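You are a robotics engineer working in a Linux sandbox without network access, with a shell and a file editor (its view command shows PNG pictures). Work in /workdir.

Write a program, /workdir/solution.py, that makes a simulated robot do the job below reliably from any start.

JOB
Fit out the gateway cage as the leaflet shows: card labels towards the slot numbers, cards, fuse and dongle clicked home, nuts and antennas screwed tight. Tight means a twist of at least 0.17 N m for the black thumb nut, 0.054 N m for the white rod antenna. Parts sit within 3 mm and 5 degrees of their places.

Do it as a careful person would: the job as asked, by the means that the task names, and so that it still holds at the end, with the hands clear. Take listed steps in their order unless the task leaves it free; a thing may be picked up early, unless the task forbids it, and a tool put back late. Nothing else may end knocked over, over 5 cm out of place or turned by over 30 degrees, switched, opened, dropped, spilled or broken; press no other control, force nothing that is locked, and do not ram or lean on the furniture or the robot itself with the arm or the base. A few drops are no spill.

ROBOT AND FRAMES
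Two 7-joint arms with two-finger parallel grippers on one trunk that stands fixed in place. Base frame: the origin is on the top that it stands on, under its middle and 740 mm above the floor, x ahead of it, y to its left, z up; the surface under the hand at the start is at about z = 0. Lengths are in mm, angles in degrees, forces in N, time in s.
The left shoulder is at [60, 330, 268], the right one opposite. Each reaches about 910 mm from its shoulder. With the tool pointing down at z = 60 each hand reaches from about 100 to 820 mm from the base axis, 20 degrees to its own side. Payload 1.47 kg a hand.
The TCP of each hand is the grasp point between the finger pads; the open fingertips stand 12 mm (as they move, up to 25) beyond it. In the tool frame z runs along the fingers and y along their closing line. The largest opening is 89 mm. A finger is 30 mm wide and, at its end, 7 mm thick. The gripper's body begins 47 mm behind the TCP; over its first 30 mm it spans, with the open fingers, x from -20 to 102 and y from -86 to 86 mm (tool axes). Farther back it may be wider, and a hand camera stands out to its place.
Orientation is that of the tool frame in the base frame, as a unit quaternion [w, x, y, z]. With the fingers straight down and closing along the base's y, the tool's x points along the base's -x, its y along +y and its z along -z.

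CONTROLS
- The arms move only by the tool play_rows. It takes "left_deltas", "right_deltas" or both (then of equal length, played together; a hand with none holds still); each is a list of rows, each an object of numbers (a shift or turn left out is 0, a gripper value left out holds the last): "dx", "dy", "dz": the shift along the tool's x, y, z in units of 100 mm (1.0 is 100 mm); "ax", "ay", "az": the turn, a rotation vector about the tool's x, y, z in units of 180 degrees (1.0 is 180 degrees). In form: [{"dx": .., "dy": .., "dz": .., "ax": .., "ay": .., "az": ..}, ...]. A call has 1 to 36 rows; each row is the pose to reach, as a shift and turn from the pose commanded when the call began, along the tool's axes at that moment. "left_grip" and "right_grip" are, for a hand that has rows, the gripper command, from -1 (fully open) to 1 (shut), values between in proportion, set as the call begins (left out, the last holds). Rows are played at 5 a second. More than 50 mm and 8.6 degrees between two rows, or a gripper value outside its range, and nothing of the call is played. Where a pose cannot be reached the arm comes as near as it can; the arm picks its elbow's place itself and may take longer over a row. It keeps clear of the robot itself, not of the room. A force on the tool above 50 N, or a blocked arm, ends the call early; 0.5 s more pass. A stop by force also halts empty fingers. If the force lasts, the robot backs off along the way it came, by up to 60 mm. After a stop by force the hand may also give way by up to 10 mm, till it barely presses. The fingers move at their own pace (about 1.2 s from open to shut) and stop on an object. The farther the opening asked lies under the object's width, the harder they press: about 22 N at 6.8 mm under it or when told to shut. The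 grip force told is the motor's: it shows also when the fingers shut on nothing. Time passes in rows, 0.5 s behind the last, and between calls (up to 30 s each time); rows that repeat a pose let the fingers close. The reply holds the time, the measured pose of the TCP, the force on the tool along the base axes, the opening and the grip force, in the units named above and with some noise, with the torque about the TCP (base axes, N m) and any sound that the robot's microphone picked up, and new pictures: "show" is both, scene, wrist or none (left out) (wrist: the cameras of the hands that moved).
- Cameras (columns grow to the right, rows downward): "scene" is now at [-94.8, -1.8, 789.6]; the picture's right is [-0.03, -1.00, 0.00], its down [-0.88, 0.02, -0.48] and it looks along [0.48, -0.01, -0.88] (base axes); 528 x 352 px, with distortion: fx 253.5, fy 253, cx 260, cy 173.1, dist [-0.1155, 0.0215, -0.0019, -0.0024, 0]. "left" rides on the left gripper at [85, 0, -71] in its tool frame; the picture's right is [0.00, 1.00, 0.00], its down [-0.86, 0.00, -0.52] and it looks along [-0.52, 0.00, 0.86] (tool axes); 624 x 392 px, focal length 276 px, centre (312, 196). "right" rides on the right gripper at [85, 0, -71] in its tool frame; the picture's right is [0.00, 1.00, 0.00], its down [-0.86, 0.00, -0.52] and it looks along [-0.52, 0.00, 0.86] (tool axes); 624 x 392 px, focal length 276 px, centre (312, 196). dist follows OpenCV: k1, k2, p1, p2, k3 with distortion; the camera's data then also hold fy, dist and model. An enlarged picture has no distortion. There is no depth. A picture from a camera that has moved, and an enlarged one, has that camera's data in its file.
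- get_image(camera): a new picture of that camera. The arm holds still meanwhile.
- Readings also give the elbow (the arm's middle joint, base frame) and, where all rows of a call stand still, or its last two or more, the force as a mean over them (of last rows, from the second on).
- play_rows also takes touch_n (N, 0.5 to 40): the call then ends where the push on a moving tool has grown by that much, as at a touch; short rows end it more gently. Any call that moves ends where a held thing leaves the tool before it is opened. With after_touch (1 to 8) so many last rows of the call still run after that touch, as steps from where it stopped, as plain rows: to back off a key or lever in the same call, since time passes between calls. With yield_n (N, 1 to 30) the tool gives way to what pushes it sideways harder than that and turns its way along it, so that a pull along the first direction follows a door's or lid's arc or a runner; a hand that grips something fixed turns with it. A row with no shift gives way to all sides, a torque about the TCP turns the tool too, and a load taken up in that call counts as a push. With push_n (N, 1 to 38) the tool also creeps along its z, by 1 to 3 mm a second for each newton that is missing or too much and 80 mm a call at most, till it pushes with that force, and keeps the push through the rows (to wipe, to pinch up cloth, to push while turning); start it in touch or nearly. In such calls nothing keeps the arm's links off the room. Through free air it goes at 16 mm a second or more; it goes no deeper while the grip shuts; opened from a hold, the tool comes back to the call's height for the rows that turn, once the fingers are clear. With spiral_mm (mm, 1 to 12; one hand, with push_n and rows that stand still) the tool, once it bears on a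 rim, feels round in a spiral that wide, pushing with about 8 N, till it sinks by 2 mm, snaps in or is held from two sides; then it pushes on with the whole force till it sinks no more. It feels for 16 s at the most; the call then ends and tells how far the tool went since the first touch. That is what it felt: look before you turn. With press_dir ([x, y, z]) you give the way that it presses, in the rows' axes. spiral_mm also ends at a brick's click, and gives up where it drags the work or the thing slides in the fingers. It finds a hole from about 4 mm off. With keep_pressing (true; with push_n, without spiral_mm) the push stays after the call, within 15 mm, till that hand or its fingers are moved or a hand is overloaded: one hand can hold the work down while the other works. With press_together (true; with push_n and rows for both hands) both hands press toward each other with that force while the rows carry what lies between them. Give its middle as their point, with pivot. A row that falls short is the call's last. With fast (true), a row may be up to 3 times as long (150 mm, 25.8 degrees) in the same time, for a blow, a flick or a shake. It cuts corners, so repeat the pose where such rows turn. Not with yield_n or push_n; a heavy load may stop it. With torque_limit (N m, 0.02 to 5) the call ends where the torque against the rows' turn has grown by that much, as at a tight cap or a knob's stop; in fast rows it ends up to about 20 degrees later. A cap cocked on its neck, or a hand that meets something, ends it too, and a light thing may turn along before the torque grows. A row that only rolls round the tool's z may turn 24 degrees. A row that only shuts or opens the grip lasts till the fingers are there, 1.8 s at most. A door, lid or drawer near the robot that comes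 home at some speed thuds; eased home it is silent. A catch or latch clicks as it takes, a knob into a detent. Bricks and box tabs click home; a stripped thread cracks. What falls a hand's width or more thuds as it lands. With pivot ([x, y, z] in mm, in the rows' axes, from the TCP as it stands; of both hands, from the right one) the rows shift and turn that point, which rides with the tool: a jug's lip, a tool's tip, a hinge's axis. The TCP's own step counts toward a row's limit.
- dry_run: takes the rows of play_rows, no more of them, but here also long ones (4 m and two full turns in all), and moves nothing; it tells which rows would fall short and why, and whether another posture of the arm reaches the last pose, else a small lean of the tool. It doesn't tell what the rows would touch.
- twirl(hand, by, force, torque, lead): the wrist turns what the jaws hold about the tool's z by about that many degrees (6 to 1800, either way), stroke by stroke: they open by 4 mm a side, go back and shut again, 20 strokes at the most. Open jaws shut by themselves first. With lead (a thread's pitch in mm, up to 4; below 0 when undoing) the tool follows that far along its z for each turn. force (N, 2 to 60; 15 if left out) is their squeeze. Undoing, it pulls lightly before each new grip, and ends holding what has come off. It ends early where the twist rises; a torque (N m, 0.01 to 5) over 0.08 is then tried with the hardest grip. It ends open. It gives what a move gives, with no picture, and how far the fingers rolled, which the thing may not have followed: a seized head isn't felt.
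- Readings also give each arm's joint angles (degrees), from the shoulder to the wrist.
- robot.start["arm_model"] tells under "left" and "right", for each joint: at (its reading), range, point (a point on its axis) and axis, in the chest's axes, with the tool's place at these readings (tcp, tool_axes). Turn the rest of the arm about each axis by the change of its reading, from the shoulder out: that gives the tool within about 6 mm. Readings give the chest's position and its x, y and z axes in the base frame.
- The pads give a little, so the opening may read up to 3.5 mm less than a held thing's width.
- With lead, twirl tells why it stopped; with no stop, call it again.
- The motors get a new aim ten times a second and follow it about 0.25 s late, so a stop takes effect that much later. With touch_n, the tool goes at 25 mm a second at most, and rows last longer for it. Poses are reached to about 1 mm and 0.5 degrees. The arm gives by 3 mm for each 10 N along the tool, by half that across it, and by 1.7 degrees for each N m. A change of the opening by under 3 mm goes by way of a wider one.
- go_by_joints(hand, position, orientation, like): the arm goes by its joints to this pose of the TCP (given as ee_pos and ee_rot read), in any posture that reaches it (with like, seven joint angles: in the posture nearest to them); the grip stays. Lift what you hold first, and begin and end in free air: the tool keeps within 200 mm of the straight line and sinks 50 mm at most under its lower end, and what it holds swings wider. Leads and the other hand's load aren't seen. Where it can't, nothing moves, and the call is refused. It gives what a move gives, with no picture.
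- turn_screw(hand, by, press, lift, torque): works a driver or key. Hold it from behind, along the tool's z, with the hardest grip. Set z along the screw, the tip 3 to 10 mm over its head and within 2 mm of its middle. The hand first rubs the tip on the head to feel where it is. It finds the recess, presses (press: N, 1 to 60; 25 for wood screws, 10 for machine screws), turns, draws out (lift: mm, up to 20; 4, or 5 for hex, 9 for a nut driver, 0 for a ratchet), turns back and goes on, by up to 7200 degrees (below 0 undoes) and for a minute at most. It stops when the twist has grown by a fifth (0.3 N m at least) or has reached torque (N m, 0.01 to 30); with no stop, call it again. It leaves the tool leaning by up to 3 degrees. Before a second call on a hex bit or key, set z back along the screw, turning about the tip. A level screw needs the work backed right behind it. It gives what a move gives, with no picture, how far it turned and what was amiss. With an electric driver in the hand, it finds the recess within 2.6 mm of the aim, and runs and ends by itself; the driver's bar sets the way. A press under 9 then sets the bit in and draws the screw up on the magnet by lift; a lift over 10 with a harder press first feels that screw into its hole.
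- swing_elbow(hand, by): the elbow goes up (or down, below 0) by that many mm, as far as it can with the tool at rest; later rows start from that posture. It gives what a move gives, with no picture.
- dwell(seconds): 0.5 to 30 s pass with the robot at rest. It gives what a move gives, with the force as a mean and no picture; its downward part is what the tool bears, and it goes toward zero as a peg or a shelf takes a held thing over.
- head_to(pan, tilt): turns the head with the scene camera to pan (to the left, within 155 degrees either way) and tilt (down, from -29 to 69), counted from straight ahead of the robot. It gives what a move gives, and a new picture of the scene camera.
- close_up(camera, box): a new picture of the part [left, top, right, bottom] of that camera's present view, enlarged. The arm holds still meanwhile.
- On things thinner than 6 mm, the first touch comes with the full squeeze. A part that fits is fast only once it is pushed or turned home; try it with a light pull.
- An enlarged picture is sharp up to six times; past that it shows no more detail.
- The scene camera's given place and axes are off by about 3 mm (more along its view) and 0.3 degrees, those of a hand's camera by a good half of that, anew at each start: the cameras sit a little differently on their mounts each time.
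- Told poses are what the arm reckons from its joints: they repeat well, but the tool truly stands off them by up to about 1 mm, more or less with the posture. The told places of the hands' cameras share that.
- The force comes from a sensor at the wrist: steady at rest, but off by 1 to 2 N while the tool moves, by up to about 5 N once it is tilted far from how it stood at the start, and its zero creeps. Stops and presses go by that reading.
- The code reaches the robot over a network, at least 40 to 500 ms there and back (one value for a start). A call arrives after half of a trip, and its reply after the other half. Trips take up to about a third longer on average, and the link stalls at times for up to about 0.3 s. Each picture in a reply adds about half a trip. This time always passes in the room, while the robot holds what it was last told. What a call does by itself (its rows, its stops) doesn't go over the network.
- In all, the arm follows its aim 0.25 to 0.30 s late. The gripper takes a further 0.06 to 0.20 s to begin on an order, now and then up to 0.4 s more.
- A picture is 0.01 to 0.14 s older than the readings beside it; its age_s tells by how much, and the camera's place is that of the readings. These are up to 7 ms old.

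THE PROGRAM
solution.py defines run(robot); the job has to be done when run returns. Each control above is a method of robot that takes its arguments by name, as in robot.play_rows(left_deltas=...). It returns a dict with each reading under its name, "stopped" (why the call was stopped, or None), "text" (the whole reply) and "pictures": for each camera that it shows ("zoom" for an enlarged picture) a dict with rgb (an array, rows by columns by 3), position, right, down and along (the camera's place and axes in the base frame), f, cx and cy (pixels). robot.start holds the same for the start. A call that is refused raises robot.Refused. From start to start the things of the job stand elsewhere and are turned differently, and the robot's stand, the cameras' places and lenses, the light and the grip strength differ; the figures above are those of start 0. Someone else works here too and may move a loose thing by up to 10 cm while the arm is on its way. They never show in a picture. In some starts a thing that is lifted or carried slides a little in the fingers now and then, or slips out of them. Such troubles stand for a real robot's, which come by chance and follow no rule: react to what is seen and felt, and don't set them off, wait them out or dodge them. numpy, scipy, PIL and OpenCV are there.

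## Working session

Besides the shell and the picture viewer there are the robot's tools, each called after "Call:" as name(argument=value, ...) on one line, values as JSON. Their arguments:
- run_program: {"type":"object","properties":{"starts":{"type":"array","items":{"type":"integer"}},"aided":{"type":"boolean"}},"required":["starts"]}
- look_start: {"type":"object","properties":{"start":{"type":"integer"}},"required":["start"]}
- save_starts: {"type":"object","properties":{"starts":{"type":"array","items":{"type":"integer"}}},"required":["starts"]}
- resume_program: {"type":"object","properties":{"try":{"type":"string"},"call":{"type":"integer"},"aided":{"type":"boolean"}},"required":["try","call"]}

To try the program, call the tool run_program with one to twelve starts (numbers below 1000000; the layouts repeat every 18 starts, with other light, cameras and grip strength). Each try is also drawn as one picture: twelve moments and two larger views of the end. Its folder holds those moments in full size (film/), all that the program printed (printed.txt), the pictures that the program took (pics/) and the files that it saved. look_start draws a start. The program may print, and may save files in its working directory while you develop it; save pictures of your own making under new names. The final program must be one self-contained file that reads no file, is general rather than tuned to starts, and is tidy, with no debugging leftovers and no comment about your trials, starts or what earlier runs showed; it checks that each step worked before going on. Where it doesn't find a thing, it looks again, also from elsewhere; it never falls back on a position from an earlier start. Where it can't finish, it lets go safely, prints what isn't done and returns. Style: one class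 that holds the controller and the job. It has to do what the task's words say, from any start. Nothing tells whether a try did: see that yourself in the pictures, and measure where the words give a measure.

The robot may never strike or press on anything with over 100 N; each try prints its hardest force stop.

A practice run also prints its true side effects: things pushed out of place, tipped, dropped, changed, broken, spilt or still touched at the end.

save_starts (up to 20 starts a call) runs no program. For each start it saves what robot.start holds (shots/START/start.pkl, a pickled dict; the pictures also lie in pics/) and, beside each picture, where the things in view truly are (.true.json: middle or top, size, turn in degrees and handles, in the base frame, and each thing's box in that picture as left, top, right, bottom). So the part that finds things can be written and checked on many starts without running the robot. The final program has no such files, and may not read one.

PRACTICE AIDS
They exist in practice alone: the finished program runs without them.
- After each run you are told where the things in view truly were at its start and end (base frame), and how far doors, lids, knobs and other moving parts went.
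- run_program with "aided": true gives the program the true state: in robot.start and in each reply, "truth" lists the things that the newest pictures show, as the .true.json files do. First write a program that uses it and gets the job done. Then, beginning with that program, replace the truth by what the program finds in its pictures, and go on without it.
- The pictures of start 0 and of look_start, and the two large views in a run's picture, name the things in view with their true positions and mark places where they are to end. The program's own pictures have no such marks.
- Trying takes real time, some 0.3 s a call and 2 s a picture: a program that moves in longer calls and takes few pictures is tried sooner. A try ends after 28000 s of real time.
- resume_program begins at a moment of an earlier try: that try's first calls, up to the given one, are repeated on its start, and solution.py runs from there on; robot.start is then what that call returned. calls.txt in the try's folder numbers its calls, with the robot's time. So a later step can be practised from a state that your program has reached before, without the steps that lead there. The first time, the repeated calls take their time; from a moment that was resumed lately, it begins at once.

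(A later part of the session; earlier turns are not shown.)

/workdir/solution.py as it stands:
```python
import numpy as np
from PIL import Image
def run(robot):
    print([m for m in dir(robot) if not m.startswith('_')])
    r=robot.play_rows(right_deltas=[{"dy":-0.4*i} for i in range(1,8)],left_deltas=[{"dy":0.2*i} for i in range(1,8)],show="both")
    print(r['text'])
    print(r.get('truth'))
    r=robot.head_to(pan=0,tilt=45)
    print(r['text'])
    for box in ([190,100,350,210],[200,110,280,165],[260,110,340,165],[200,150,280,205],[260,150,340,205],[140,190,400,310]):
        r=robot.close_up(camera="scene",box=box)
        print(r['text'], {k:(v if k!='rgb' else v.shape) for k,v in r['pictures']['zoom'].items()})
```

```bash
cd /workdir; ls runs/003_start0 runs/003_start0/*/; head -c 9000 runs/003_start0/printed.txt; cat runs/003_start0/calls.txt | cut -c1-300
```

```text
runs/003_start0:
calls.txt
film
film.png
pics
printed.txt
solution.py

runs/003_start0/film/:
00_0s.png
01_0s.png
02_1s.png
03_1s.png
04_1s.png
05_1s.png
06_5s.png
07_5s.png
08_5s.png
09_5s.png
10_8s.png
11_8s.png

runs/003_start0/pics/:
000_left.json
000_left.png
000_right.json
000_right.png
000_scene.json
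000_scene.png
001_left.json
001_left.png
001_right.json
001_right.png
001_scene.json
001_scene.png
002_scene.json
002_scene.png
003_zoom.json
003_zoom.png
004_zoom.json
004_zoom.png
005_zoom.json
005_zoom.png
006_zoom.json
006_zoom.png
007_zoom.json
007_zoom.png
008_zoom.json
008_zoom.png
['Refused', 'start']
time: 1.4
left_ee_pos: [425.7, 362.1, 265.6]
left_ee_rot: [-0.001, 0.004, 1.0, 0.0]
left_wrist_force: [-0.1, -0.5, 0.0]
left_torque: [0.06, -0.01, 0.01]
left_gripper_width: 88.9
left_finger_force: 0.0
left_joint angles: [75.6, -53.6, -57.6, 128.1, -42.7, 88.6, -146.4]
left_elbow: [49.0, 553.0, 465.1]
right_ee_pos: [446.8, -222.1, 288.0]
right_ee_rot: [0.001, 0.006, 1.0, 0.0]
right_wrist_force: [1.2, -4.4, 0.9]
right_torque: [0.44, 0.12, 0.0]
right_gripper_width: 88.9
right_finger_force: 0.1
right_joint angles: [40.4, -16.2, -21.9, 122.5, -6.3, 72.6, -158.2]
right_elbow: [46.1, -368.0, 562.9]
left joints allow a turn about the tool's z of: [50.0, -360.0]
right joints allow a turn about the tool's z of: [340.0, -20.0]
the left forearm leant on something, up to 110 N
chest position: [-0.1, 0.1, 268.0]
chest axes: [[1.0, -0.0003, 0.0], [0.0003, 1.0, 0.0003], [0.0, -0.0003, 1.0]]
head pan, tilt: [-1.6, 61.4]
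hardest press of base, trunk or arm so far: 106 N
stops so far: 1
stopped in row 4 (left hand): the arm was blocked (forearm on something outside); the commanded pose is now the measured one
[{'name': 'gateway cage', 'centre': [336.0, -60.0, 51.0], 'size': [236.0, 124.0, 102.0], 'yaw': -90.0, 'tilt': 0, 'foot_top_z': [0.0, 102.0]}, {'name': 'white dust filter', 'centre': [408.0, -421.0, 48.0], 'size': [9.0, 100.0, 88.0], 'yaw': -90.0, 'tilt': 0, 'foot_top_z': [4.0, 92.0]}, {'name': 'fan cassette', 'centre': [397.0, -336.0, 48.0], 'size': [23.0, 112.0, 88.0], 'yaw': -36.0, 'tilt': 0, 'foot_top_z': [4.0, 92.0]}, {'name': 'lock bar', 'centre': [264.0, 224.0, 16.0], 'size': [243.0, 14.0, 9.0], 'yaw': -90.0, 'tilt': 0, 'foot_top_z': [11.0, 20.0]}, {'name': 'red supply card', 'centre': [408.0, 185.0, 48.0], 'size': [23.0, 112.0, 88.0], 'yaw': -90.0, 'tilt': 0, 'foot_top_z': [4.0, 92.0]}, {'name': 'green input card', 'centre': [206.0, -186.0, 12.0], 'size': [23.0, 112.0, 88.0], 'yaw': 167.0, 'tilt': 90, 'foot_top_z': [0.0, 23.0]}, {'name': 'yellow radio card', 'centre': [489.0, 351.0, 49.0], 'size': [23.0, 112.0, 88.0], 'yaw': 133.0, 'tilt': 0, 'foot_top_z': [5.0, 93.0]}, {'name': 'black logic card', 'centre': [429.0, -201.0, 38.0], 'size': [23.0, 112.0, 88.0], 'yaw': -89.0, 'tilt': 31, 'foot_top_z': [-5.0, 82.0]}, {'name': 'green input card', 'centre': [359.0, 130.0, 48.0], 'size': [23.0, 112.0, 88.0], 'yaw': -73.0, 'tilt': 3, 'foot_top_z': [4.0, 92.0]}, {'name': 'blue network card', 'centre': [485.0, 60.0, 12.0], 'size': [23.0, 112.0, 88.0], 'yaw': -25.0, 'tilt': 90, 'foot_top_z': [0.0, 23.0]}, {'name': 'orange radio card', 'centre': [408.0, 224.0, 48.0], 'size': [23.0, 112.0, 88.0], 'yaw': -90.0, 'tilt': 0, 'foot_top_z': [4.0, 92.0]}, {'name': 'black thumb nut', 'centre': [189.0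, -48.0, 9.0], 'size': [24.0, 24.0, 17.0], 'yaw': -115.0, 'tilt': 0, 'foot_top_z': [0.0, 17.0]}, {'name': 'black thumb nut', 'centre': [163.0, 206.0, 9.0], 'size': [24.0, 24.0, 17.0], 'yaw': 164.0, 'tilt': 0, 'foot_top_z': [0.0, 17.0]}, {'name': 'brown fuse carrier', 'centre': [486.0, -75.0, 17.0], 'size': [14.0, 14.0, 34.0], 'yaw': -39.0, 'tilt': 0, 'foot_top_z': [0.0, 34.0]}, {'name': 'purple licence dongle', 'centre': [286.0, -370.0, 26.0], 'size': [9.0, 18.0, 44.0], 'yaw': -90.0, 'tilt': 0, 'foot_top_z': [4.0, 48.0]}, {'name': 'white rod antenna', 'centre': [286.0, -265.0, 36.0], 'size': [13.0, 13.0, 64.0], 'yaw': -90.0, 'tilt': 0, 'foot_top_z': [4.0, 68.0]}]
time: 4.7
left_ee_pos: [425.8, 362.4, 265.1]
left_ee_rot: [-0.001, 0.003, 1.0, 0.0]
left_wrist_force: [-0.2, -0.2, -0.2]
left_torque: [0.03, -0.03, 0.0]
left_gripper_width: 88.9
left_finger_force: 0.0
left_joint angles: [73.1, -50.6, -57.1, 128.5, -40.5, 86.3, -148.4]
left_elbow: [41.0, 542.0, 476.1]
right_ee_pos: [443.6, -216.1, 286.7]
right_ee_rot: [0.001, 0.0, 1.0, 0.0]
right_wrist_force: [0.0, -0.1, 0.1]
right_torque: [0.02, 0.0, 0.0]
right_gripper_width: 88.9
right_finger_force: 0.1
right_joint angles: [40.7, -16.4, -21.3, 122.9, -6.2, 72.5, -158.0]
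right_elbow: [45.0, -367.8, 563.1]
the left forearm leant on something, up to 54 N
chest position: [-0.1, 0.2, 268.0]
chest axes: [[1.0, 0.0, 0.0], [0.0, 1.0, 0.0], [0.0, 0.0, 1.0]]
head pan, tilt: [0.1, 45.0]
hardest press of base, trunk or arm so far: 106 N
stops so far: 1
3.14 times; it has an f, cx and cy of its own {'position': array([-7.820e+01,  1.000e-01,  8.107e+02]), 'right': array([ 0.001, -1.   ,  0.   ]), 'down': array([-7.066e-01, -7.000e-04, -7.076e-01]), 'along': array([ 7.076e-01,  7.000e-04, -7.066e-01]), 'f': 795.8, 'cx': 230.3, 'cy': 235.5, 'age_s': 0.037, 'rgb': (354, 528, 3)}
6.34 times; it has an f, cx and cy of its own {'position': array([-7.820e+01,  1.000e-01,  8.107e+02]), 'right': array([ 0.001, -1.   ,  0.   ]), 'down': array([-7.066e-01, -7.000e-04, -7.076e-01]), 'along': array([ 7.076e-01,  7.000e-04, -7.066e-01]), 'f': 1606.9, 'cx': 392.0, 'cy': 405.2, 'age_s': 0.041, 'rgb': (354, 528, 3)}
6.28 times; it has an f, cx and cy of its own {'position': array([-7.820e+01,  1.000e-01,  8.107e+02]), 'right': array([ 0.001, -1.   ,  0.   ]), 'down': array([-7.066e-01, -7.000e-04, -7.076e-01]), 'along': array([ 7.076e-01,  7.000e-04, -7.066e-01]), 'f': 1592.9, 'cx': 7.4, 'cy': 404.8, 'age_s': 0.022, 'rgb': (354, 528, 3)}
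6.38 times; it has an f, cx and cy of its own {'position': array([-7.820e+01,  1.000e-01,  8.107e+02]), 'right': array([ 0.001, -1.   ,  0.   ]), 'down': array([-7.066e-01, -7.000e-04, -7.076e-01]), 'along': array([ 7.076e-01,  7.000e-04, -7.066e-01]), 'f': 1618.3, 'cx': 392.6, 'cy': 148.1, 'age_s': 0.036, 'rgb': (354, 528, 3)}
6.33 times; it has an f, cx and cy of its own {'position': array([-7.820e+01,  1.000e-01,  8.107e+02]), 'right': array([ 0.001, -1.   ,  0.   ]), 'down': array([-7.066e-01, -7.000e-04, -7.076e-01]), 'along': array([ 7.076e-01,  7.000e-04, -7.066e-01]), 'f': 1604.1, 'cx': 6.5, 'cy': 148.0, 'age_s': 0.016, 'rgb': (354, 528, 3)}
1.89 times; it has an f, cx and cy of its own {'position': array([-7.820e+01,  1.000e-01,  8.107e+02]), 'right': array([ 0.001, -1.   ,  0.   ]), 'down': array([-7.066e-01, -7.000e-04, -7.076e-01]), 'along': array([ 7.076e-01,  7.000e-04, -7.066e-01]), 'f': 479.3, 'cx': 240.6, 'cy': 20.3, 'age_s': 0.03, 'rgb': (354, 528, 3)}
1 1.4 s play_rows
2 4.7 s head_to
3 5.2 s close_up
4 5.7 s close_up
5 6.2 s close_up
6 6.6 s close_up
7 7.1 s close_up
8 7.6 s close_up
```

View /workdir/runs/003_start0/film.png

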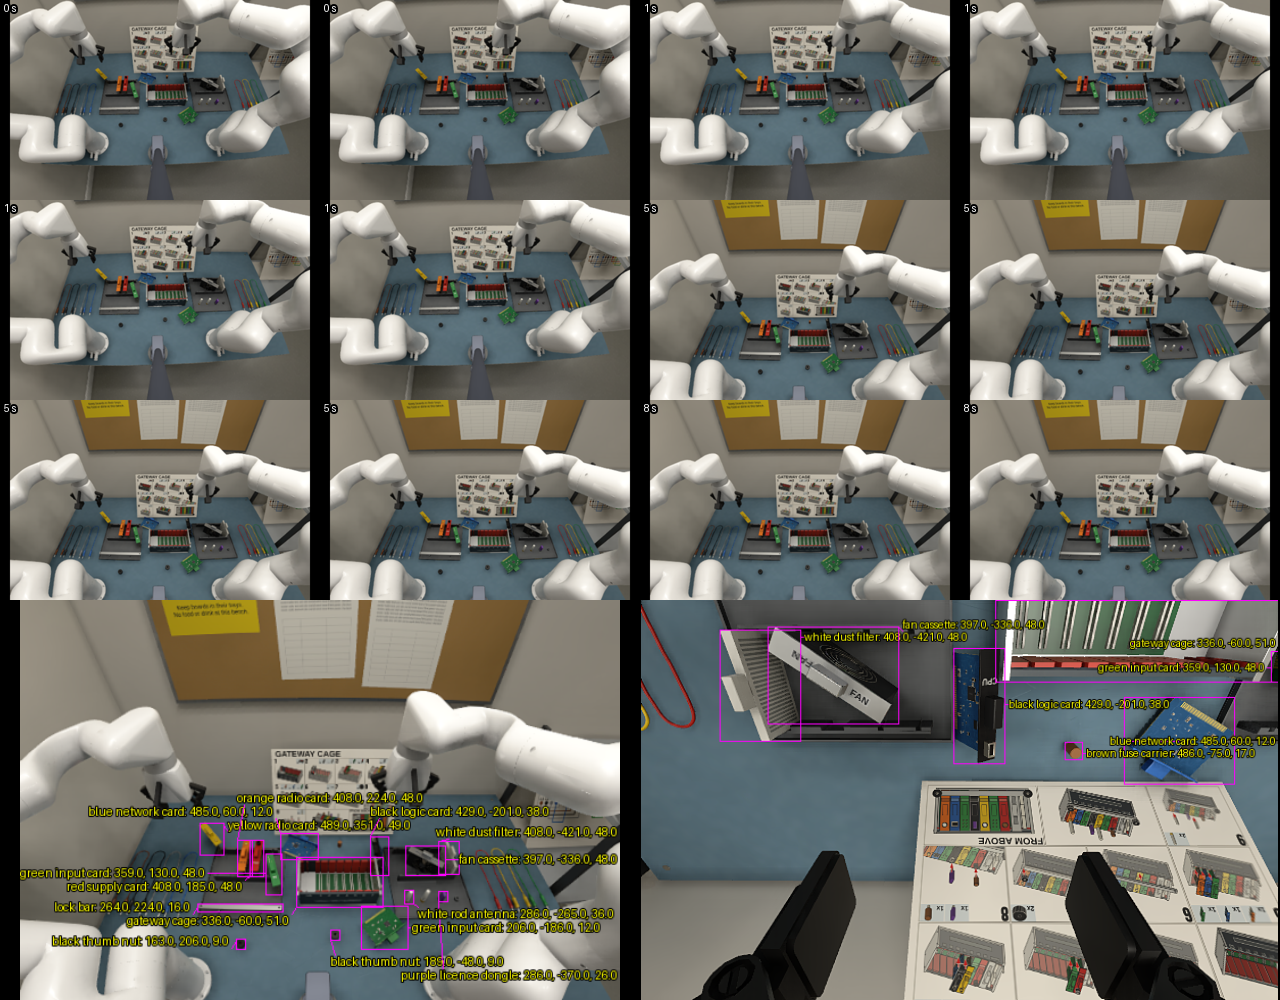

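```bash
cd /workdir; mkdir -p v; cat > mont.py <<'E'
import sys
from PIL import Image, ImageDraw
def mont(files,out,cols=3,scale=1.0,labels=None):
    ims=[Image.open(f).convert('RGB') if isinstance(f,str) else Image.fromarray(f) for f in files]
    ims=[i.resize((int(i.width*scale),int(i.height*scale)),Image.LANCZOS) for i in ims]
    w=max(i.width for i in ims);h=max(i.height for i in ims)
    rows=(len(ims)+cols-1)//cols
    M=Image.new('RGB',(w*cols,h*rows))
    for k,i in enumerate(ims):
        M.paste(i,(w*(k%cols),h*(k//cols)))
        ImageDraw.Draw(M).text((w*(k%cols)+3,h*(k//cols)+3),str(labels[k]) if labels else (files[k][-28:] if isinstance(files[k],str) else str(k)),fill=(255,255,0))
    M.save(out)
if __name__=='__main__':
    mont(sys.argv[4:],sys.argv[1],int(sys.argv[2]),float(sys.argv[3]))
E
python3 mont.py v/a.png 3 1 shots/{0..8}/pics/000_scene.png; python3 mont.py v/b.png 3 1 shots/{9..17}/pics/000_scene.png; python3 mont.py v/c.png 2 1.3 runs/003_start0/pics/00{4..7}_zoom.png
```

```text
(no output)
```

View /workdir/v/a.png

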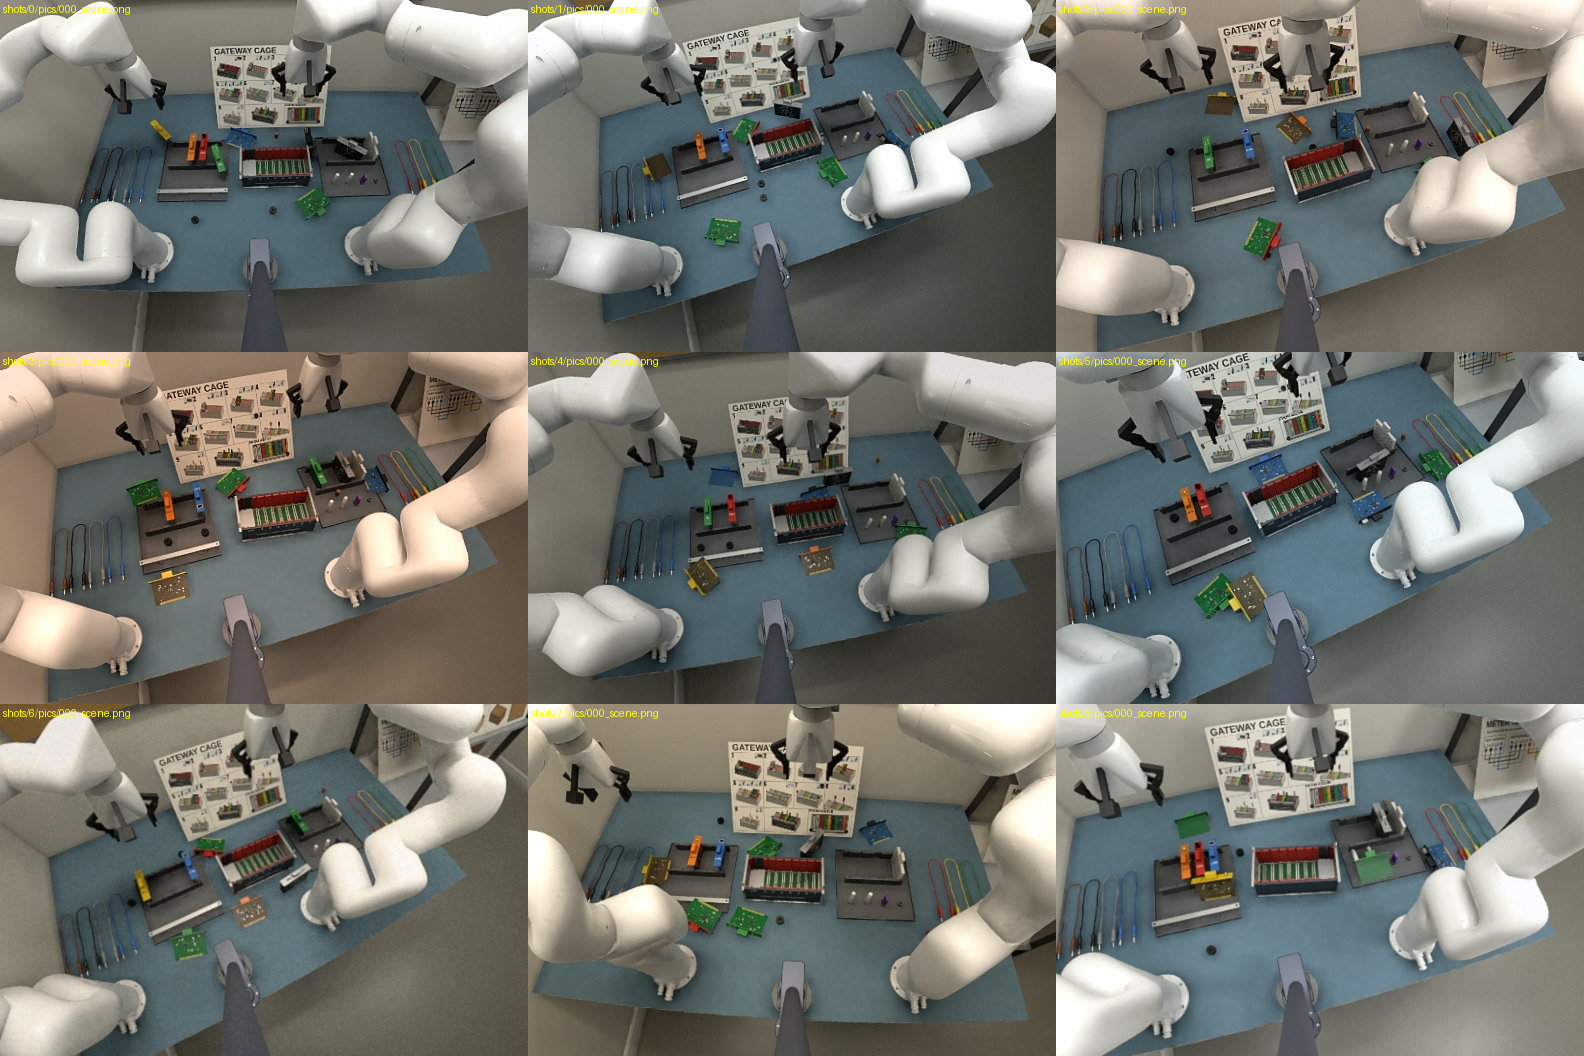

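View /workdir/v/b.png

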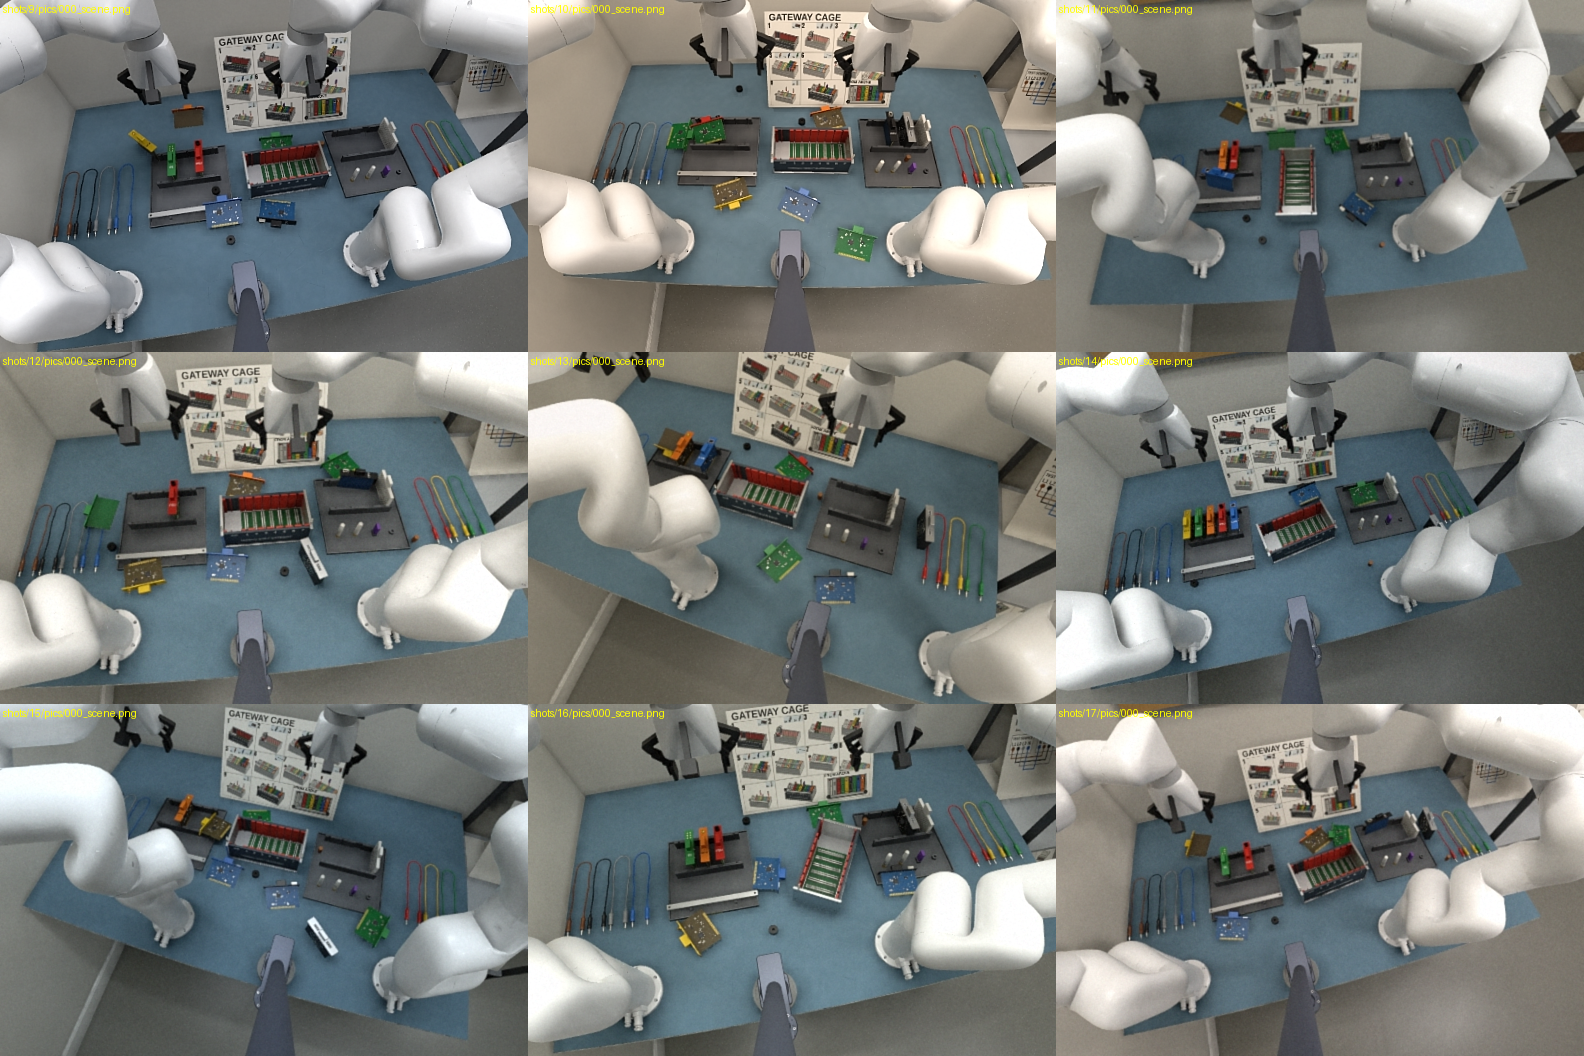

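View /workdir/v/c.png

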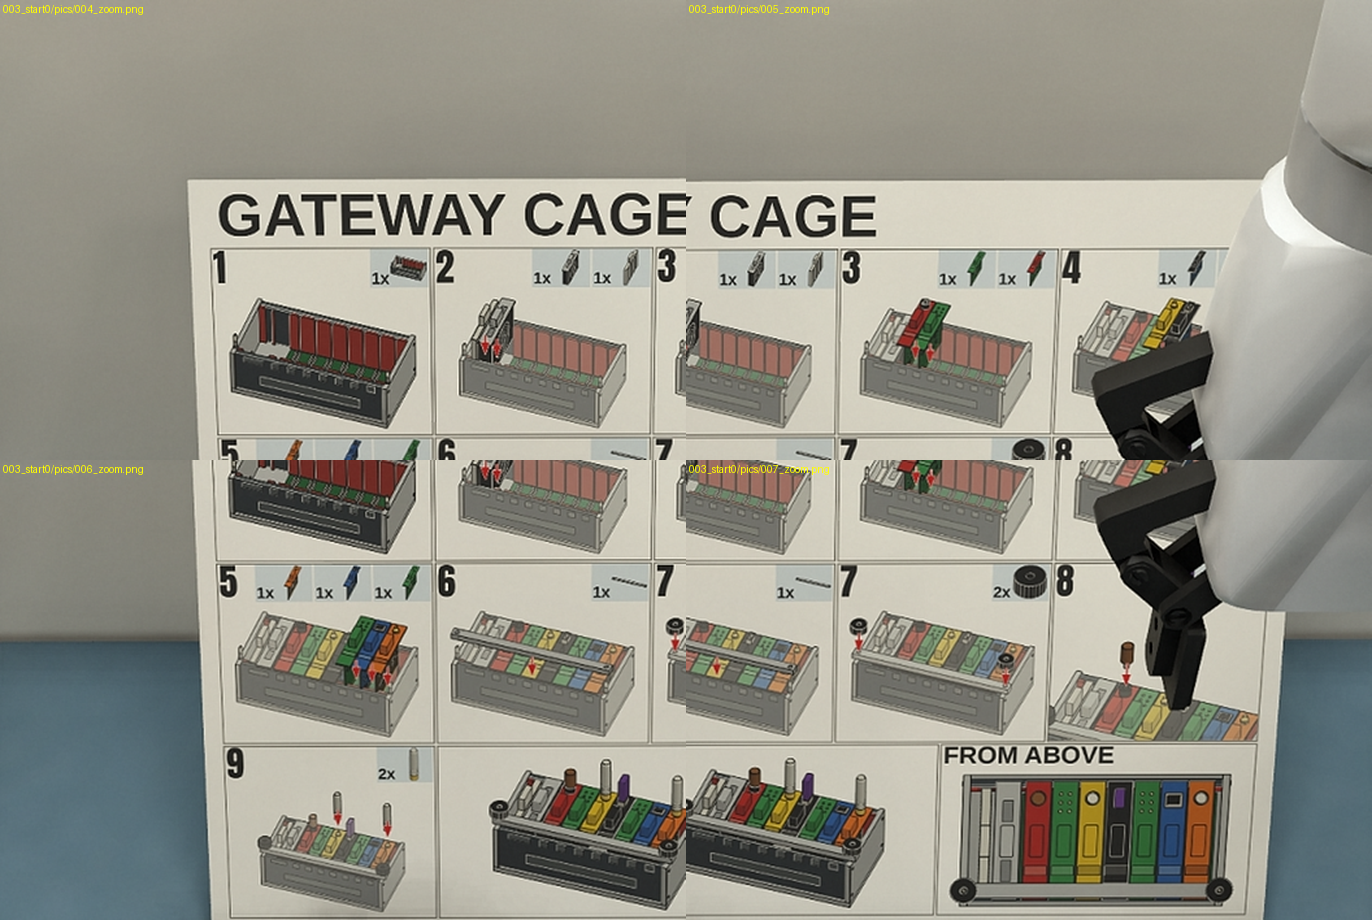

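```bash
cd /workdir; cat > t1.py <<'E'
import pickle,json,numpy as np,cv2
from mont import mont
def proj(p,P):
    d=np.asarray(P,float)-p['position']
    x=d@p['right'];y=d@p['down'];z=d@p['along']
    x=x/z;y=y/z
    if 'dist' in p:
        k1,k2,p1,p2,k3=p['dist'];r=x*x+y*y;s=1+k1*r+k2*r*r
        x,y=x*s+2*p1*x*y+p2*(r+2*x*x),y*s+p1*(r+2*y*y)+2*p2*x*y
    return np.stack([p['cx']+p['f']*x,p['cy']+p.get('fy',p['f'])*y],-1)
ims=[]
for s in range(18):
    d=pickle.load(open(f'shots/{s}/start.pkl','rb'))
    T=json.load(open(f'shots/{s}/pics/000_scene.true.json'))['things']
    bar=[t for t in T if t['name']=='lock bar'][0]['centre']
    ox,oy=round((bar[0]-264)/50)*50,round((bar[1]-225)/50)*50
    print(s,ox,oy,d['left_ee_pos'],d['left_joint angles'],d['left_elbow'],'|',d['right_ee_pos'],d['right_joint angles'],d['right_elbow'], d['pictures']['scene']['f'],d['pictures']['left']['f'],d['pictures']['right']['f'],d['pictures']['scene']['rgb'].shape,d['pictures']['left']['rgb'].shape)
    best=None
    P=np.array([560+ox,-170+oy,40])
    for c in ('left','right'):
        uv=proj(d['pictures'][c],P)
        e=abs(uv[0]-312)
        if best is None or e<best[0]: best=(e,c,uv)
    im=d['pictures'][best[1]]['rgb'];u,v=best[2]
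    ims.append(cv2.getRectSubPix(im,(160,90),(float(u),float(v)))[::-1,::-1].copy())
mont(ims,'v/a.png',6,1.6)
E
python3 t1.py
```

```text
0 0 0 [426.4, 321.2, 266.5] [79.6, -51.0, -56.9, 128.4, -40.6, 86.7, -141.5] [64.9, 544.0, 474.8] | [444.7, -128.6, 286.9] [46.0, -9.0, -17.1, 116.5, -2.8, 72.1, -150.1] [74.0, -338.1, 565.1] 253.5 275.5 275.5 (352, 528, 3) (392, 624, 3)
1 0 -100 [450.0, 106.9, 270.7] [27.2, -5.2, 2.5, 115.7, 0.3, 69.5, -150.4] [81.9, 316.0, 564.8] | [387.4, -253.1, 299.0] [73.9, -43.4, -43.7, 129.9, -28.5, 85.1, -138.3] [47.0, -507.0, 506.8] 246.2 275.5 275.5 (352, 528, 3) (392, 624, 3)
2 0 -100 [474.2, 136.5, 283.0] [22.9, -4.0, 2.1, 112.3, 0.1, 71.8, -155.2] [88.9, 316.1, 563.9] | [369.9, -128.2, 306.4] [53.2, -22.3, -16.8, 125.0, -6.4, 76.6, -140.9] [34.0, -390.9, 557.9] 288.0 275.5 275.5 (352, 528, 3) (392, 624, 3)
3 0 -100 [454.7, 84.6, 273.4] [28.6, -2.3, 3.3, 112.0, 0.1, 70.3, -148.2] [94.1, 307.9, 563.1] | [476.2, -341.1, 270.9] [72.7, -29.8, -62.0, 120.8, -26.9, 75.8, -158.8] [67.1, -462.1, 535.1] 278.3 275.5 275.5 (352, 528, 3) (392, 624, 3)
4 0 -100 [415.6, 203.6, 290.1] [38.2, -20.5, -16.0, 126.3, -5.8, 73.5, -155.2] [25.0, 376.0, 560.1] | [366.9, -136.2, 322.6] [62.2, -25.2, -23.9, 123.4, -10.1, 80.0, -138.1] [41.1, -411.9, 553.9] 259.1 275.5 275.5 (352, 528, 3) (392, 624, 3)
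5 0 -100 [318.5, 36.2, 371.3] [43.0, -16.3, 4.7, 110.2, 1.3, 86.1, -132.5] [33.2, 349.2, 564.2] | [389.6, -250.2, 349.9] [75.5, -41.2, -41.4, 120.9, -25.9, 92.0, -139.1] [53.0, -497.2, 513.9] 305.0 275.5 275.5 (352, 528, 3) (392, 624, 3)
6 -50 -150 [383.6, 77.4, 290.6] [39.7, -13.1, -1.5, 120.4, -0.4, 72.7, -141.7] [48.9, 340.9, 564.9] | [367.9, -280.9, 349.1] [72.0, -47.9, -38.9, 124.5, -27.9, 95.5, -139.4] [33.0, -521.0, 495.0] 254.5 275.5 275.5 (352, 528, 3) (392, 624, 3)
7 0 100 [412.5, 490.2, 301.1] [-29.8, -17.8, 4.6, 123.0, 1.5, 74.8, 154.2] [27.0, 305.9, 562.9] | [462.3, -12.6, 340.9] [28.3, 6.9, 10.8, 90.2, -1.3, 83.0, -140.8] [132.0, -279.9, 553.0] 282.6 275.5 275.5 (352, 528, 3) (392, 624, 3)
8 0 0 [399.0, 235.5, 328.2] [36.0, -25.9, -16.1, 124.2, -7.1, 80.9, -157.3] [1.1, 389.9, 554.1] | [438.9, -146.0, 295.7] [83.3, -18.7, -50.2, 117.3, -14.7, 75.4, -141.6] [92.9, -397.1, 556.0] 301.8 275.5 275.5 (352, 528, 3) (392, 624, 3)
9 0 -100 [445.3, 125.0, 289.5] [52.0, -8.8, -22.4, 115.6, -3.5, 72.6, -149.1] [77.0, 340.0, 565.0] | [420.2, -193.1, 277.9] [80.7, -29.9, -49.4, 125.8, -23.0, 75.9, -138.7] [81.0, -452.1, 539.0] 295.3 275.5 275.5 (352, 528, 3) (392, 624, 3)
10 0 0 [373.0, 119.7, 337.1] [60.9, -21.5, -21.8, 118.6, -8.3, 81.6, -138.3] [46.9, 394.0, 559.1] | [353.4, -169.6, 325.0] [61.8, -31.8, -24.9, 127.1, -13.0, 82.5, -138.0] [24.8, -440.9, 542.3] 285.2 275.5 275.5 (352, 528, 3) (392, 624, 3)
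11 -50 50 [443.1, 462.8, 286.2] [-67.0, -19.5, 41.8, 121.6, 13.4, 73.7, 149.2] [68.0, 259.9, 557.1] | [389.9, 37.9, 362.3] [43.5, 3.6, 4.8, 90.7, -0.3, 85.7, -131.7] [108.0, -278.1, 556.9] 249.5 275.5 275.5 (352, 528, 3) (392, 624, 3)
12 0 0 [358.1, 159.5, 360.6] [62.4, -28.9, -24.0, 119.5, -11.3, 87.3, -138.3] [32.8, 428.0, 548.1] | [376.9, -107.2, 293.3] [47.2, -18.1, -10.6, 124.3, -3.4, 73.5, -141.8] [38.8, -366.8, 563.1] 318.4 275.5 275.5 (352, 528, 3) (392, 624, 3)
13 0 300 [359.8, 549.8, 362.8] [-43.4, -20.4, 5.7, 115.1, 2.0, 85.2, 141.8] [25.0, 290.0, 561.0] | [390.1, 32.8, 302.3] [43.3, 2.2, 4.5, 102.1, -0.2, 75.7, -132.2] [102.9, -284.0, 559.0] 310.2 275.5 275.5 (352, 528, 3) (392, 624, 3)
14 0 0 [451.2, 219.5, 302.1] [71.5, -22.1, -47.2, 118.9, -16.5, 77.1, -149.7] [72.0, 415.9, 552.8] | [375.4, -111.5, 348.5] [48.2, -18.7, -11.2, 115.6, -3.6, 82.7, -141.9] [38.0, -370.0, 562.1] 251.3 275.5 275.5 (352, 528, 3) (392, 624, 3)
15 0 200 [422.1, 464.0, 309.4] [-41.9, -19.1, 18.4, 121.8, 6.1, 76.5, 154.1] [34.8, 285.0, 561.1] | [499.0, 3.1, 270.8] [21.4, 15.3, 18.4, 91.5, -5.0, 74.0, -139.5] [171.1, -269.0, 538.0] 274.9 275.5 275.5 (352, 528, 3) (392, 624, 3)
16 0 -100 [385.8, 69.1, 357.4] [46.3, -11.7, -6.7, 108.0, -1.3, 83.6, -140.0] [58.9, 339.9, 565.9] | [401.4, -306.1, 297.1] [62.7, -40.6, -43.4, 129.4, -26.9, 83.4, -149.7] [18.1, -490.0, 515.0] 316.8 275.5 275.5 (352, 528, 3) (392, 624, 3)
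17 0 -100 [421.1, 191.0, 270.9] [38.4, -18.0, -15.4, 127.5, -5.1, 70.0, -154.6] [35.0, 367.0, 562.0] | [353.4, -169.0, 333.9] [62.1, -31.7, -24.8, 125.6, -12.9, 83.9, -137.9] [26.1, -441.1, 542.0] 255.9 275.5 275.5 (352, 528, 3) (392, 624, 3)
```

View /workdir/v/a.png

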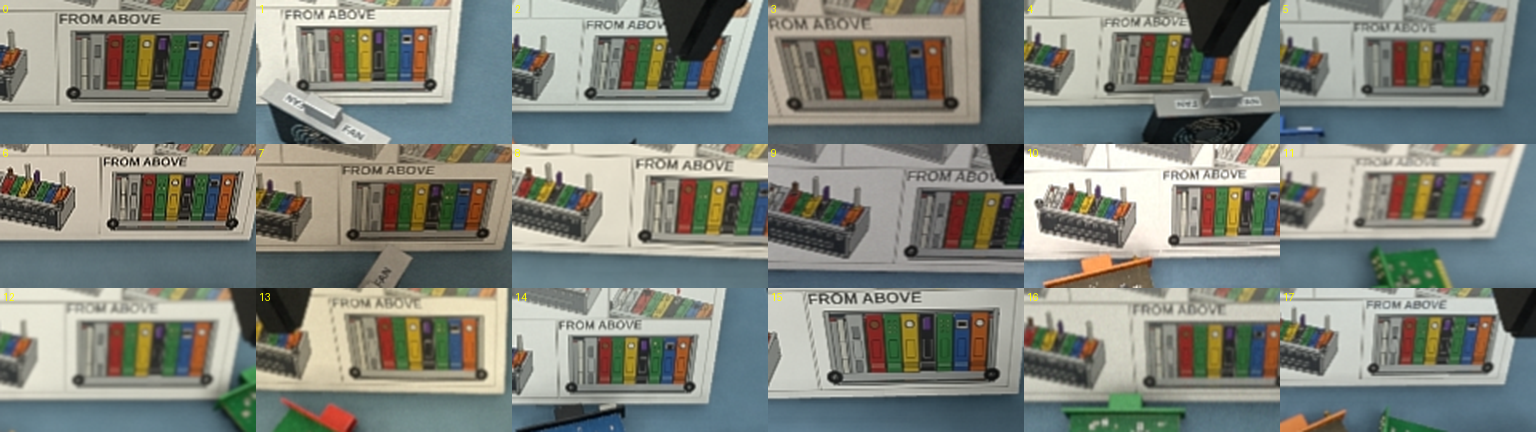

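```bash
cd /workdir; mkdir -p dev; cat > dev/base.py <<'E'
import numpy as np, cv2, time, pickle, os
from scipy.spatial.transform import Rotation as Rot
def qR(q): return Rot.from_quat([q[1],q[2],q[3],q[0]]).as_matrix()
def rz(a): return Rot.from_euler('z',a,degrees=True).as_matrix()
def ry(a): return Rot.from_euler('y',a,degrees=True).as_matrix()
def rx(a): return Rot.from_euler('x',a,degrees=True).as_matrix()
DOWN=np.diag([-1.,1,-1])
class Dev:
    def __init__(s,robot):
        s.robot=robot; s.r=robot.start; s.log=[]
    def pose(s,h): return np.array(s.r[h+'_ee_pos'],float),qR(s.r[h+'_ee_rot'])
    def call(s,name,**k):
        s.r=getattr(s.robot,name)(**k)
        if s.r.get('stopped'): print('STOP',name,s.r['stopped'])
        return s.r
    def extra(s):
        return [l for l in s.r['text'].split('\n') if not l.startswith(('left_','right_','chest','head pan','time','left joints','right joints'))]
    def st(s,h,tag=''):
        r=s.r; print(tag,r['time'],r[h+'_ee_pos'],'F',r[h+'_wrist_force'],'T',r[h+'_torque'],'w',r[h+'_gripper_width'],r[h+'_finger_force'],s.extra())
    def move(s,h,p=None,R=None,step=40,astep=8,**k):
        while True:
            p0,R0=s.pose(h)
            p=p0 if p is None else np.asarray(p,float); R=R0 if R is None else R
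            d=R0.T@(p-p0); a=Rot.from_matrix(R0.T@R).as_rotvec(degrees=True)
            n=max(1,int(np.ceil(max(np.linalg.norm(d)/step,np.linalg.norm(a)/astep))))
            rows=[dict(zip(('dx','dy','dz','ax','ay','az'),map(float,np.r_[d/100,a/180]*(i/n)))) for i in range(1,min(n,36)+1)]
            kk={(h+'_grip' if a_=='grip' else a_):b for a_,b in k.items()}
            s.call('play_rows',**{h+'_deltas':rows},**kk)
            if n<=36 or s.r.get('stopped'): return s.r
    def grip(s,h,w,n=1):
        return s.call('play_rows',**{h+'_deltas':[{}]*n,h+'_grip':float(np.clip(1-2*w/89,-1,1))})
    def look(s,h,target,dist,yaw=0,tilt=0):
        """camera axis through target; tilt = angle of view from vertical"""
        R=rz(yaw)@ry(31.2-tilt)@DOWN
        al=R@np.array([-.518,0,.855])
        c=np.asarray(target)-al*dist
        return s.move(h,c-R@np.array([85,0,-71.]),R)
    def proj(s,h,P):
        p,R=s.pose(h); d=R.T@(np.asarray(P)-p)-[85,0,-71]
        z=d@[-.518,0,.855]
        return np.array([312+275.5*d[1]/z,196+275.5*(d@[-.855,0,-.518])/z]),z
    def zoom(s,h,P,size,tag=''):
        uv,z=s.proj(h,P); w=max(52,275.5*size/z/2); hh=w*392/624
        u=np.clip(uv[0],w,624-w); v=np.clip(uv[1],hh,392-hh)
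        r=s.call('close_up',camera=h,box=[int(u-w),int(v-hh),int(u+w),int(v+hh)])
        s.log.append((tag,h,r)); return r
    def pic(s,h,tag=''):
        r=s.call('get_image',camera=h); s.log.append((tag,h,r)); return r
    def save(s): pickle.dump(s.log,open('log.pkl','wb'))
E
cat > dev/e1.py <<'E'
def run(robot):
    import sys
    print(os.getcwd(), sys.version, os.cpu_count())
    t0=time.time()
    d=Dev(robot); h='right'
    C=np.array([336,-60,80.])
    d.look(h,C,260); d.st(h); d.pic(h); d.zoom(h,C,260)
    for y in (-80,0,80):
        for x in (-35,35):
            d.zoom(h,C+[x,y,0],100)
    print(time.time()-t0)
    d.look(h,C-[0,0,30],260,0,40); d.zoom(h,C-[0,0,30],290); d.zoom(h,C+[0,80,-20],160); d.zoom(h,C+[0,-80,-20],160)
    d.look(h,C-[0,0,30],300,80,45); d.zoom(h,C-[0,0,30],290); d.zoom(h,C+[0,80,-20],160); d.zoom(h,C+[0,-90,0],160)
    print(d.r['text'])
    print(time.time()-t0)
    d.save()
E
cat dev/base.py dev/e1.py > solution.py
```

```text
(no output)
```

Call:
run_program(starts=[0], aided=true)

```text
start 0: the program crashed; ended at 2 s after 2 calls; force stops 0; side effects: none; picture: runs/004_start0/film.png
truly, at the start (base frame, mm): gateway cage middle [336.0, -60.0, 51.0], turned -90.0 degrees; white dust filter middle [408.0, -421.0, 48.0], turned -90.0 degrees; fan cassette middle [397.0, -336.0, 48.0], turned -36.0 degrees; lock bar middle [264.0, 224.0, 16.0], turned -90.0 degrees; red supply card middle [408.0, 185.0, 48.0], turned -90.0 degrees; green input card middle [206.0, -186.0, 12.0], turned 167.0 degrees; yellow radio card middle [489.0, 351.0, 49.0], turned 133.0 degrees; black logic card middle [429.0, -201.0, 38.0], turned -89.0 degrees; green input card middle [359.0, 130.0, 48.0], turned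 -73.0 degrees; blue network card middle [485.0, 60.0, 12.0], turned -25.0 degrees; orange radio card middle [408.0, 224.0, 48.0], turned -90.0 degrees; black thumb nut middle [189.0, -48.0, 9.0], turned -115.0 degrees; black thumb nut middle [163.0, 206.0, 9.0], turned 164.0 degrees; brown fuse carrier middle [486.0, -75.0, 17.0], turned -39.0 degrees; purple licence dongle middle [286.0, -370.0, 26.0], turned -90.0 degrees; white rod antenna middle [286.0, -265.0, 36.0], turned -90.0 degrees
truly, at the end (base frame, mm): gateway cage middle [336.0, -60.0, 51.0], turned -90.0 degrees; white dust filter middle [408.0, -421.0, 48.0], turned -90.0 degrees; fan cassette middle [397.0, -336.0, 48.0], turned -36.0 degrees; lock bar middle [264.0, 224.0, 16.0], turned -90.0 degrees; red supply card middle [408.0, 185.0, 48.0], turned -90.0 degrees; green input card middle [206.0, -186.0, 12.0], turned 167.0 degrees; yellow radio card middle [489.0, 351.0, 49.0], turned 133.0 degrees; black logic card middle [429.0, -201.0, 38.0], turned -89.0 degrees; green input card middle [359.0, 130.0, 48.0], turned -73.0 degrees; blue network card middle [485.0, 60.0, 12.0], turned -25.0 degrees; orange radio card middle [408.0, 224.0, 48.0], turned -90.0 degrees; black thumb nut middle [189.0, -48.0, 9.0], turned -115.0 degrees; black thumb nut middle [163.0, 206.0, 9.0], turned 164.0 degrees; brown fuse carrier middle [486.0, -75.0, 17.0], turned -39.0 degrees; purple licence dongle middle [286.0, -370.0, 26.0], turned -90.0 degrees; white rod antenna middle [286.0, -265.0, 36.0], turned -90.0 degrees
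/workdir/runs/004_start0 3.13.15 (main, Aug  5 2026, 12:25:43) [GCC 15.3.0] 2
 1.5 [372.3, -60.1, 236.1] F [-0.2, -0.3, 0.2] T [0.04, -0.03, -0.02] w 88.9 0.0 []
Traceback (most recent call last):
  File "solution.py", line 56, in run
    d.look(h,C,260); d.st(h); d.pic(h); d.zoom(h,C,260)
                                        ~~~~~~^^^^^^^^^
  File "solution.py", line 43, in zoom
    uv,z=s.proj(h,P); w=max(52,275.5*size/z/2); hh=w*392/624
         ~~~~~~^^^^^
  File "solution.py", line 39, in proj
    p,R=s.pose(h); d=R.T@(np.asarray(P)-p)-[85,0,-71]
        ~~~~~~^^^
  File "solution.py", line 11, in pose
    def pose(s,h): return np.array(s.r[h+'_ee_pos'],float),qR(s.r[h+'_ee_rot'])
                                   ~~~^^^^^^^^^^^^^
KeyError: 'right_ee_pos'
```

```bash
cd /workdir; sed -i 's/        s.r=getattr(s.robot,name)(\*\*k)/        s.r={**s.r,**getattr(s.robot,name)(**k)}/' dev/base.py; cat dev/base.py dev/e1.py > solution.py
```

```text
(no output)
```

Call:
run_program(starts=[0], aided=true)

```text
start 0: the program ran to its end; ended at 14 s after 17 calls; force stops 0; side effects: none; picture: runs/005_start0/film.png
truly, at the start (base frame, mm): gateway cage middle [336.0, -60.0, 51.0], turned -90.0 degrees; white dust filter middle [408.0, -421.0, 48.0], turned -90.0 degrees; fan cassette middle [397.0, -336.0, 48.0], turned -36.0 degrees; lock bar middle [264.0, 224.0, 16.0], turned -90.0 degrees; red supply card middle [408.0, 185.0, 48.0], turned -90.0 degrees; green input card middle [206.0, -186.0, 12.0], turned 167.0 degrees; yellow radio card middle [489.0, 351.0, 49.0], turned 133.0 degrees; black logic card middle [429.0, -201.0, 38.0], turned -89.0 degrees; green input card middle [359.0, 130.0, 48.0], turned -73.0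 degrees; blue network card middle [485.0, 60.0, 12.0], turned -25.0 degrees; orange radio card middle [408.0, 224.0, 48.0], turned -90.0 degrees; black thumb nut middle [189.0, -48.0, 9.0], turned -115.0 degrees; black thumb nut middle [163.0, 206.0, 9.0], turned 164.0 degrees; brown fuse carrier middle [486.0, -75.0, 17.0], turned -39.0 degrees; purple licence dongle middle [286.0, -370.0, 26.0], turned -90.0 degrees; white rod antenna middle [286.0, -265.0, 36.0], turned -90.0 degrees
truly, at the end (base frame, mm): gateway cage middle [336.0, -60.0, 51.0], turned -90.0 degrees; white dust filter middle [408.0, -421.0, 48.0], turned -90.0 degrees; fan cassette middle [397.0, -336.0, 48.0], turned -36.0 degrees; lock bar middle [264.0, 224.0, 16.0], turned -90.0 degrees; red supply card middle [408.0, 185.0, 48.0], turned -90.0 degrees; green input card middle [206.0, -186.0, 12.0], turned 167.0 degrees; yellow radio card middle [489.0, 351.0, 49.0], turned 133.0 degrees; black logic card middle [429.0, -201.0, 38.0], turned -89.0 degrees; green input card middle [359.0, 130.0, 48.0], turned -73.0 degrees; blue network card middle [485.0, 60.0, 12.0], turned -25.0 degrees; orange radio card middle [408.0, 224.0, 48.0], turned -90.0 degrees; black thumb nut middle [189.0, -48.0, 9.0], turned -115.0 degrees; black thumb nut middle [163.0, 206.0, 9.0], turned 164.0 degrees; brown fuse carrier middle [486.0, -75.0, 17.0], turned -39.0 degrees; purple licence dongle middle [286.0, -370.0, 26.0], turned -90.0 degrees; white rod antenna middle [286.0, -265.0, 36.0], turned -90.0 degrees
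/workdir/runs/005_start0 3.13.15 (main, Aug  5 2026, 12:25:43) [GCC 15.3.0] 2
 1.7 [372.2, -59.7, 235.2] F [-0.2, -0.4, 0.0] T [0.05, -0.03, -0.02] w 88.9 0.0 []
4.874134302139282
3.04 times; it has an f, cx and cy of its own
10.567871332168579
```

```bash
cd /workdir; ls runs/005*/pics/*.png
```

```text
runs/005_start0/pics/000_left.png
runs/005_start0/pics/000_right.png
runs/005_start0/pics/000_scene.png
runs/005_start0/pics/002_right.png
runs/005_start0/pics/003_zoom.png
runs/005_start0/pics/004_zoom.png
runs/005_start0/pics/005_zoom.png
runs/005_start0/pics/006_zoom.png
runs/005_start0/pics/007_zoom.png
runs/005_start0/pics/008_zoom.png
runs/005_start0/pics/009_zoom.png
runs/005_start0/pics/012_zoom.png
runs/005_start0/pics/013_zoom.png
runs/005_start0/pics/014_zoom.png
runs/005_start0/pics/017_zoom.png
runs/005_start0/pics/018_zoom.png
runs/005_start0/pics/019_zoom.png
```

```bash
cd /workdir; P=runs/005_start0/pics; python3 mont.py v/a.png 3 1 $P/00{4,6,8,5,7,9}_zoom.png; python3 mont.py v/b.png 3 1 $P/0{12,13,14,17,18,19,03}_zoom.png $P/002_right.png
```

```text
(no output)
```

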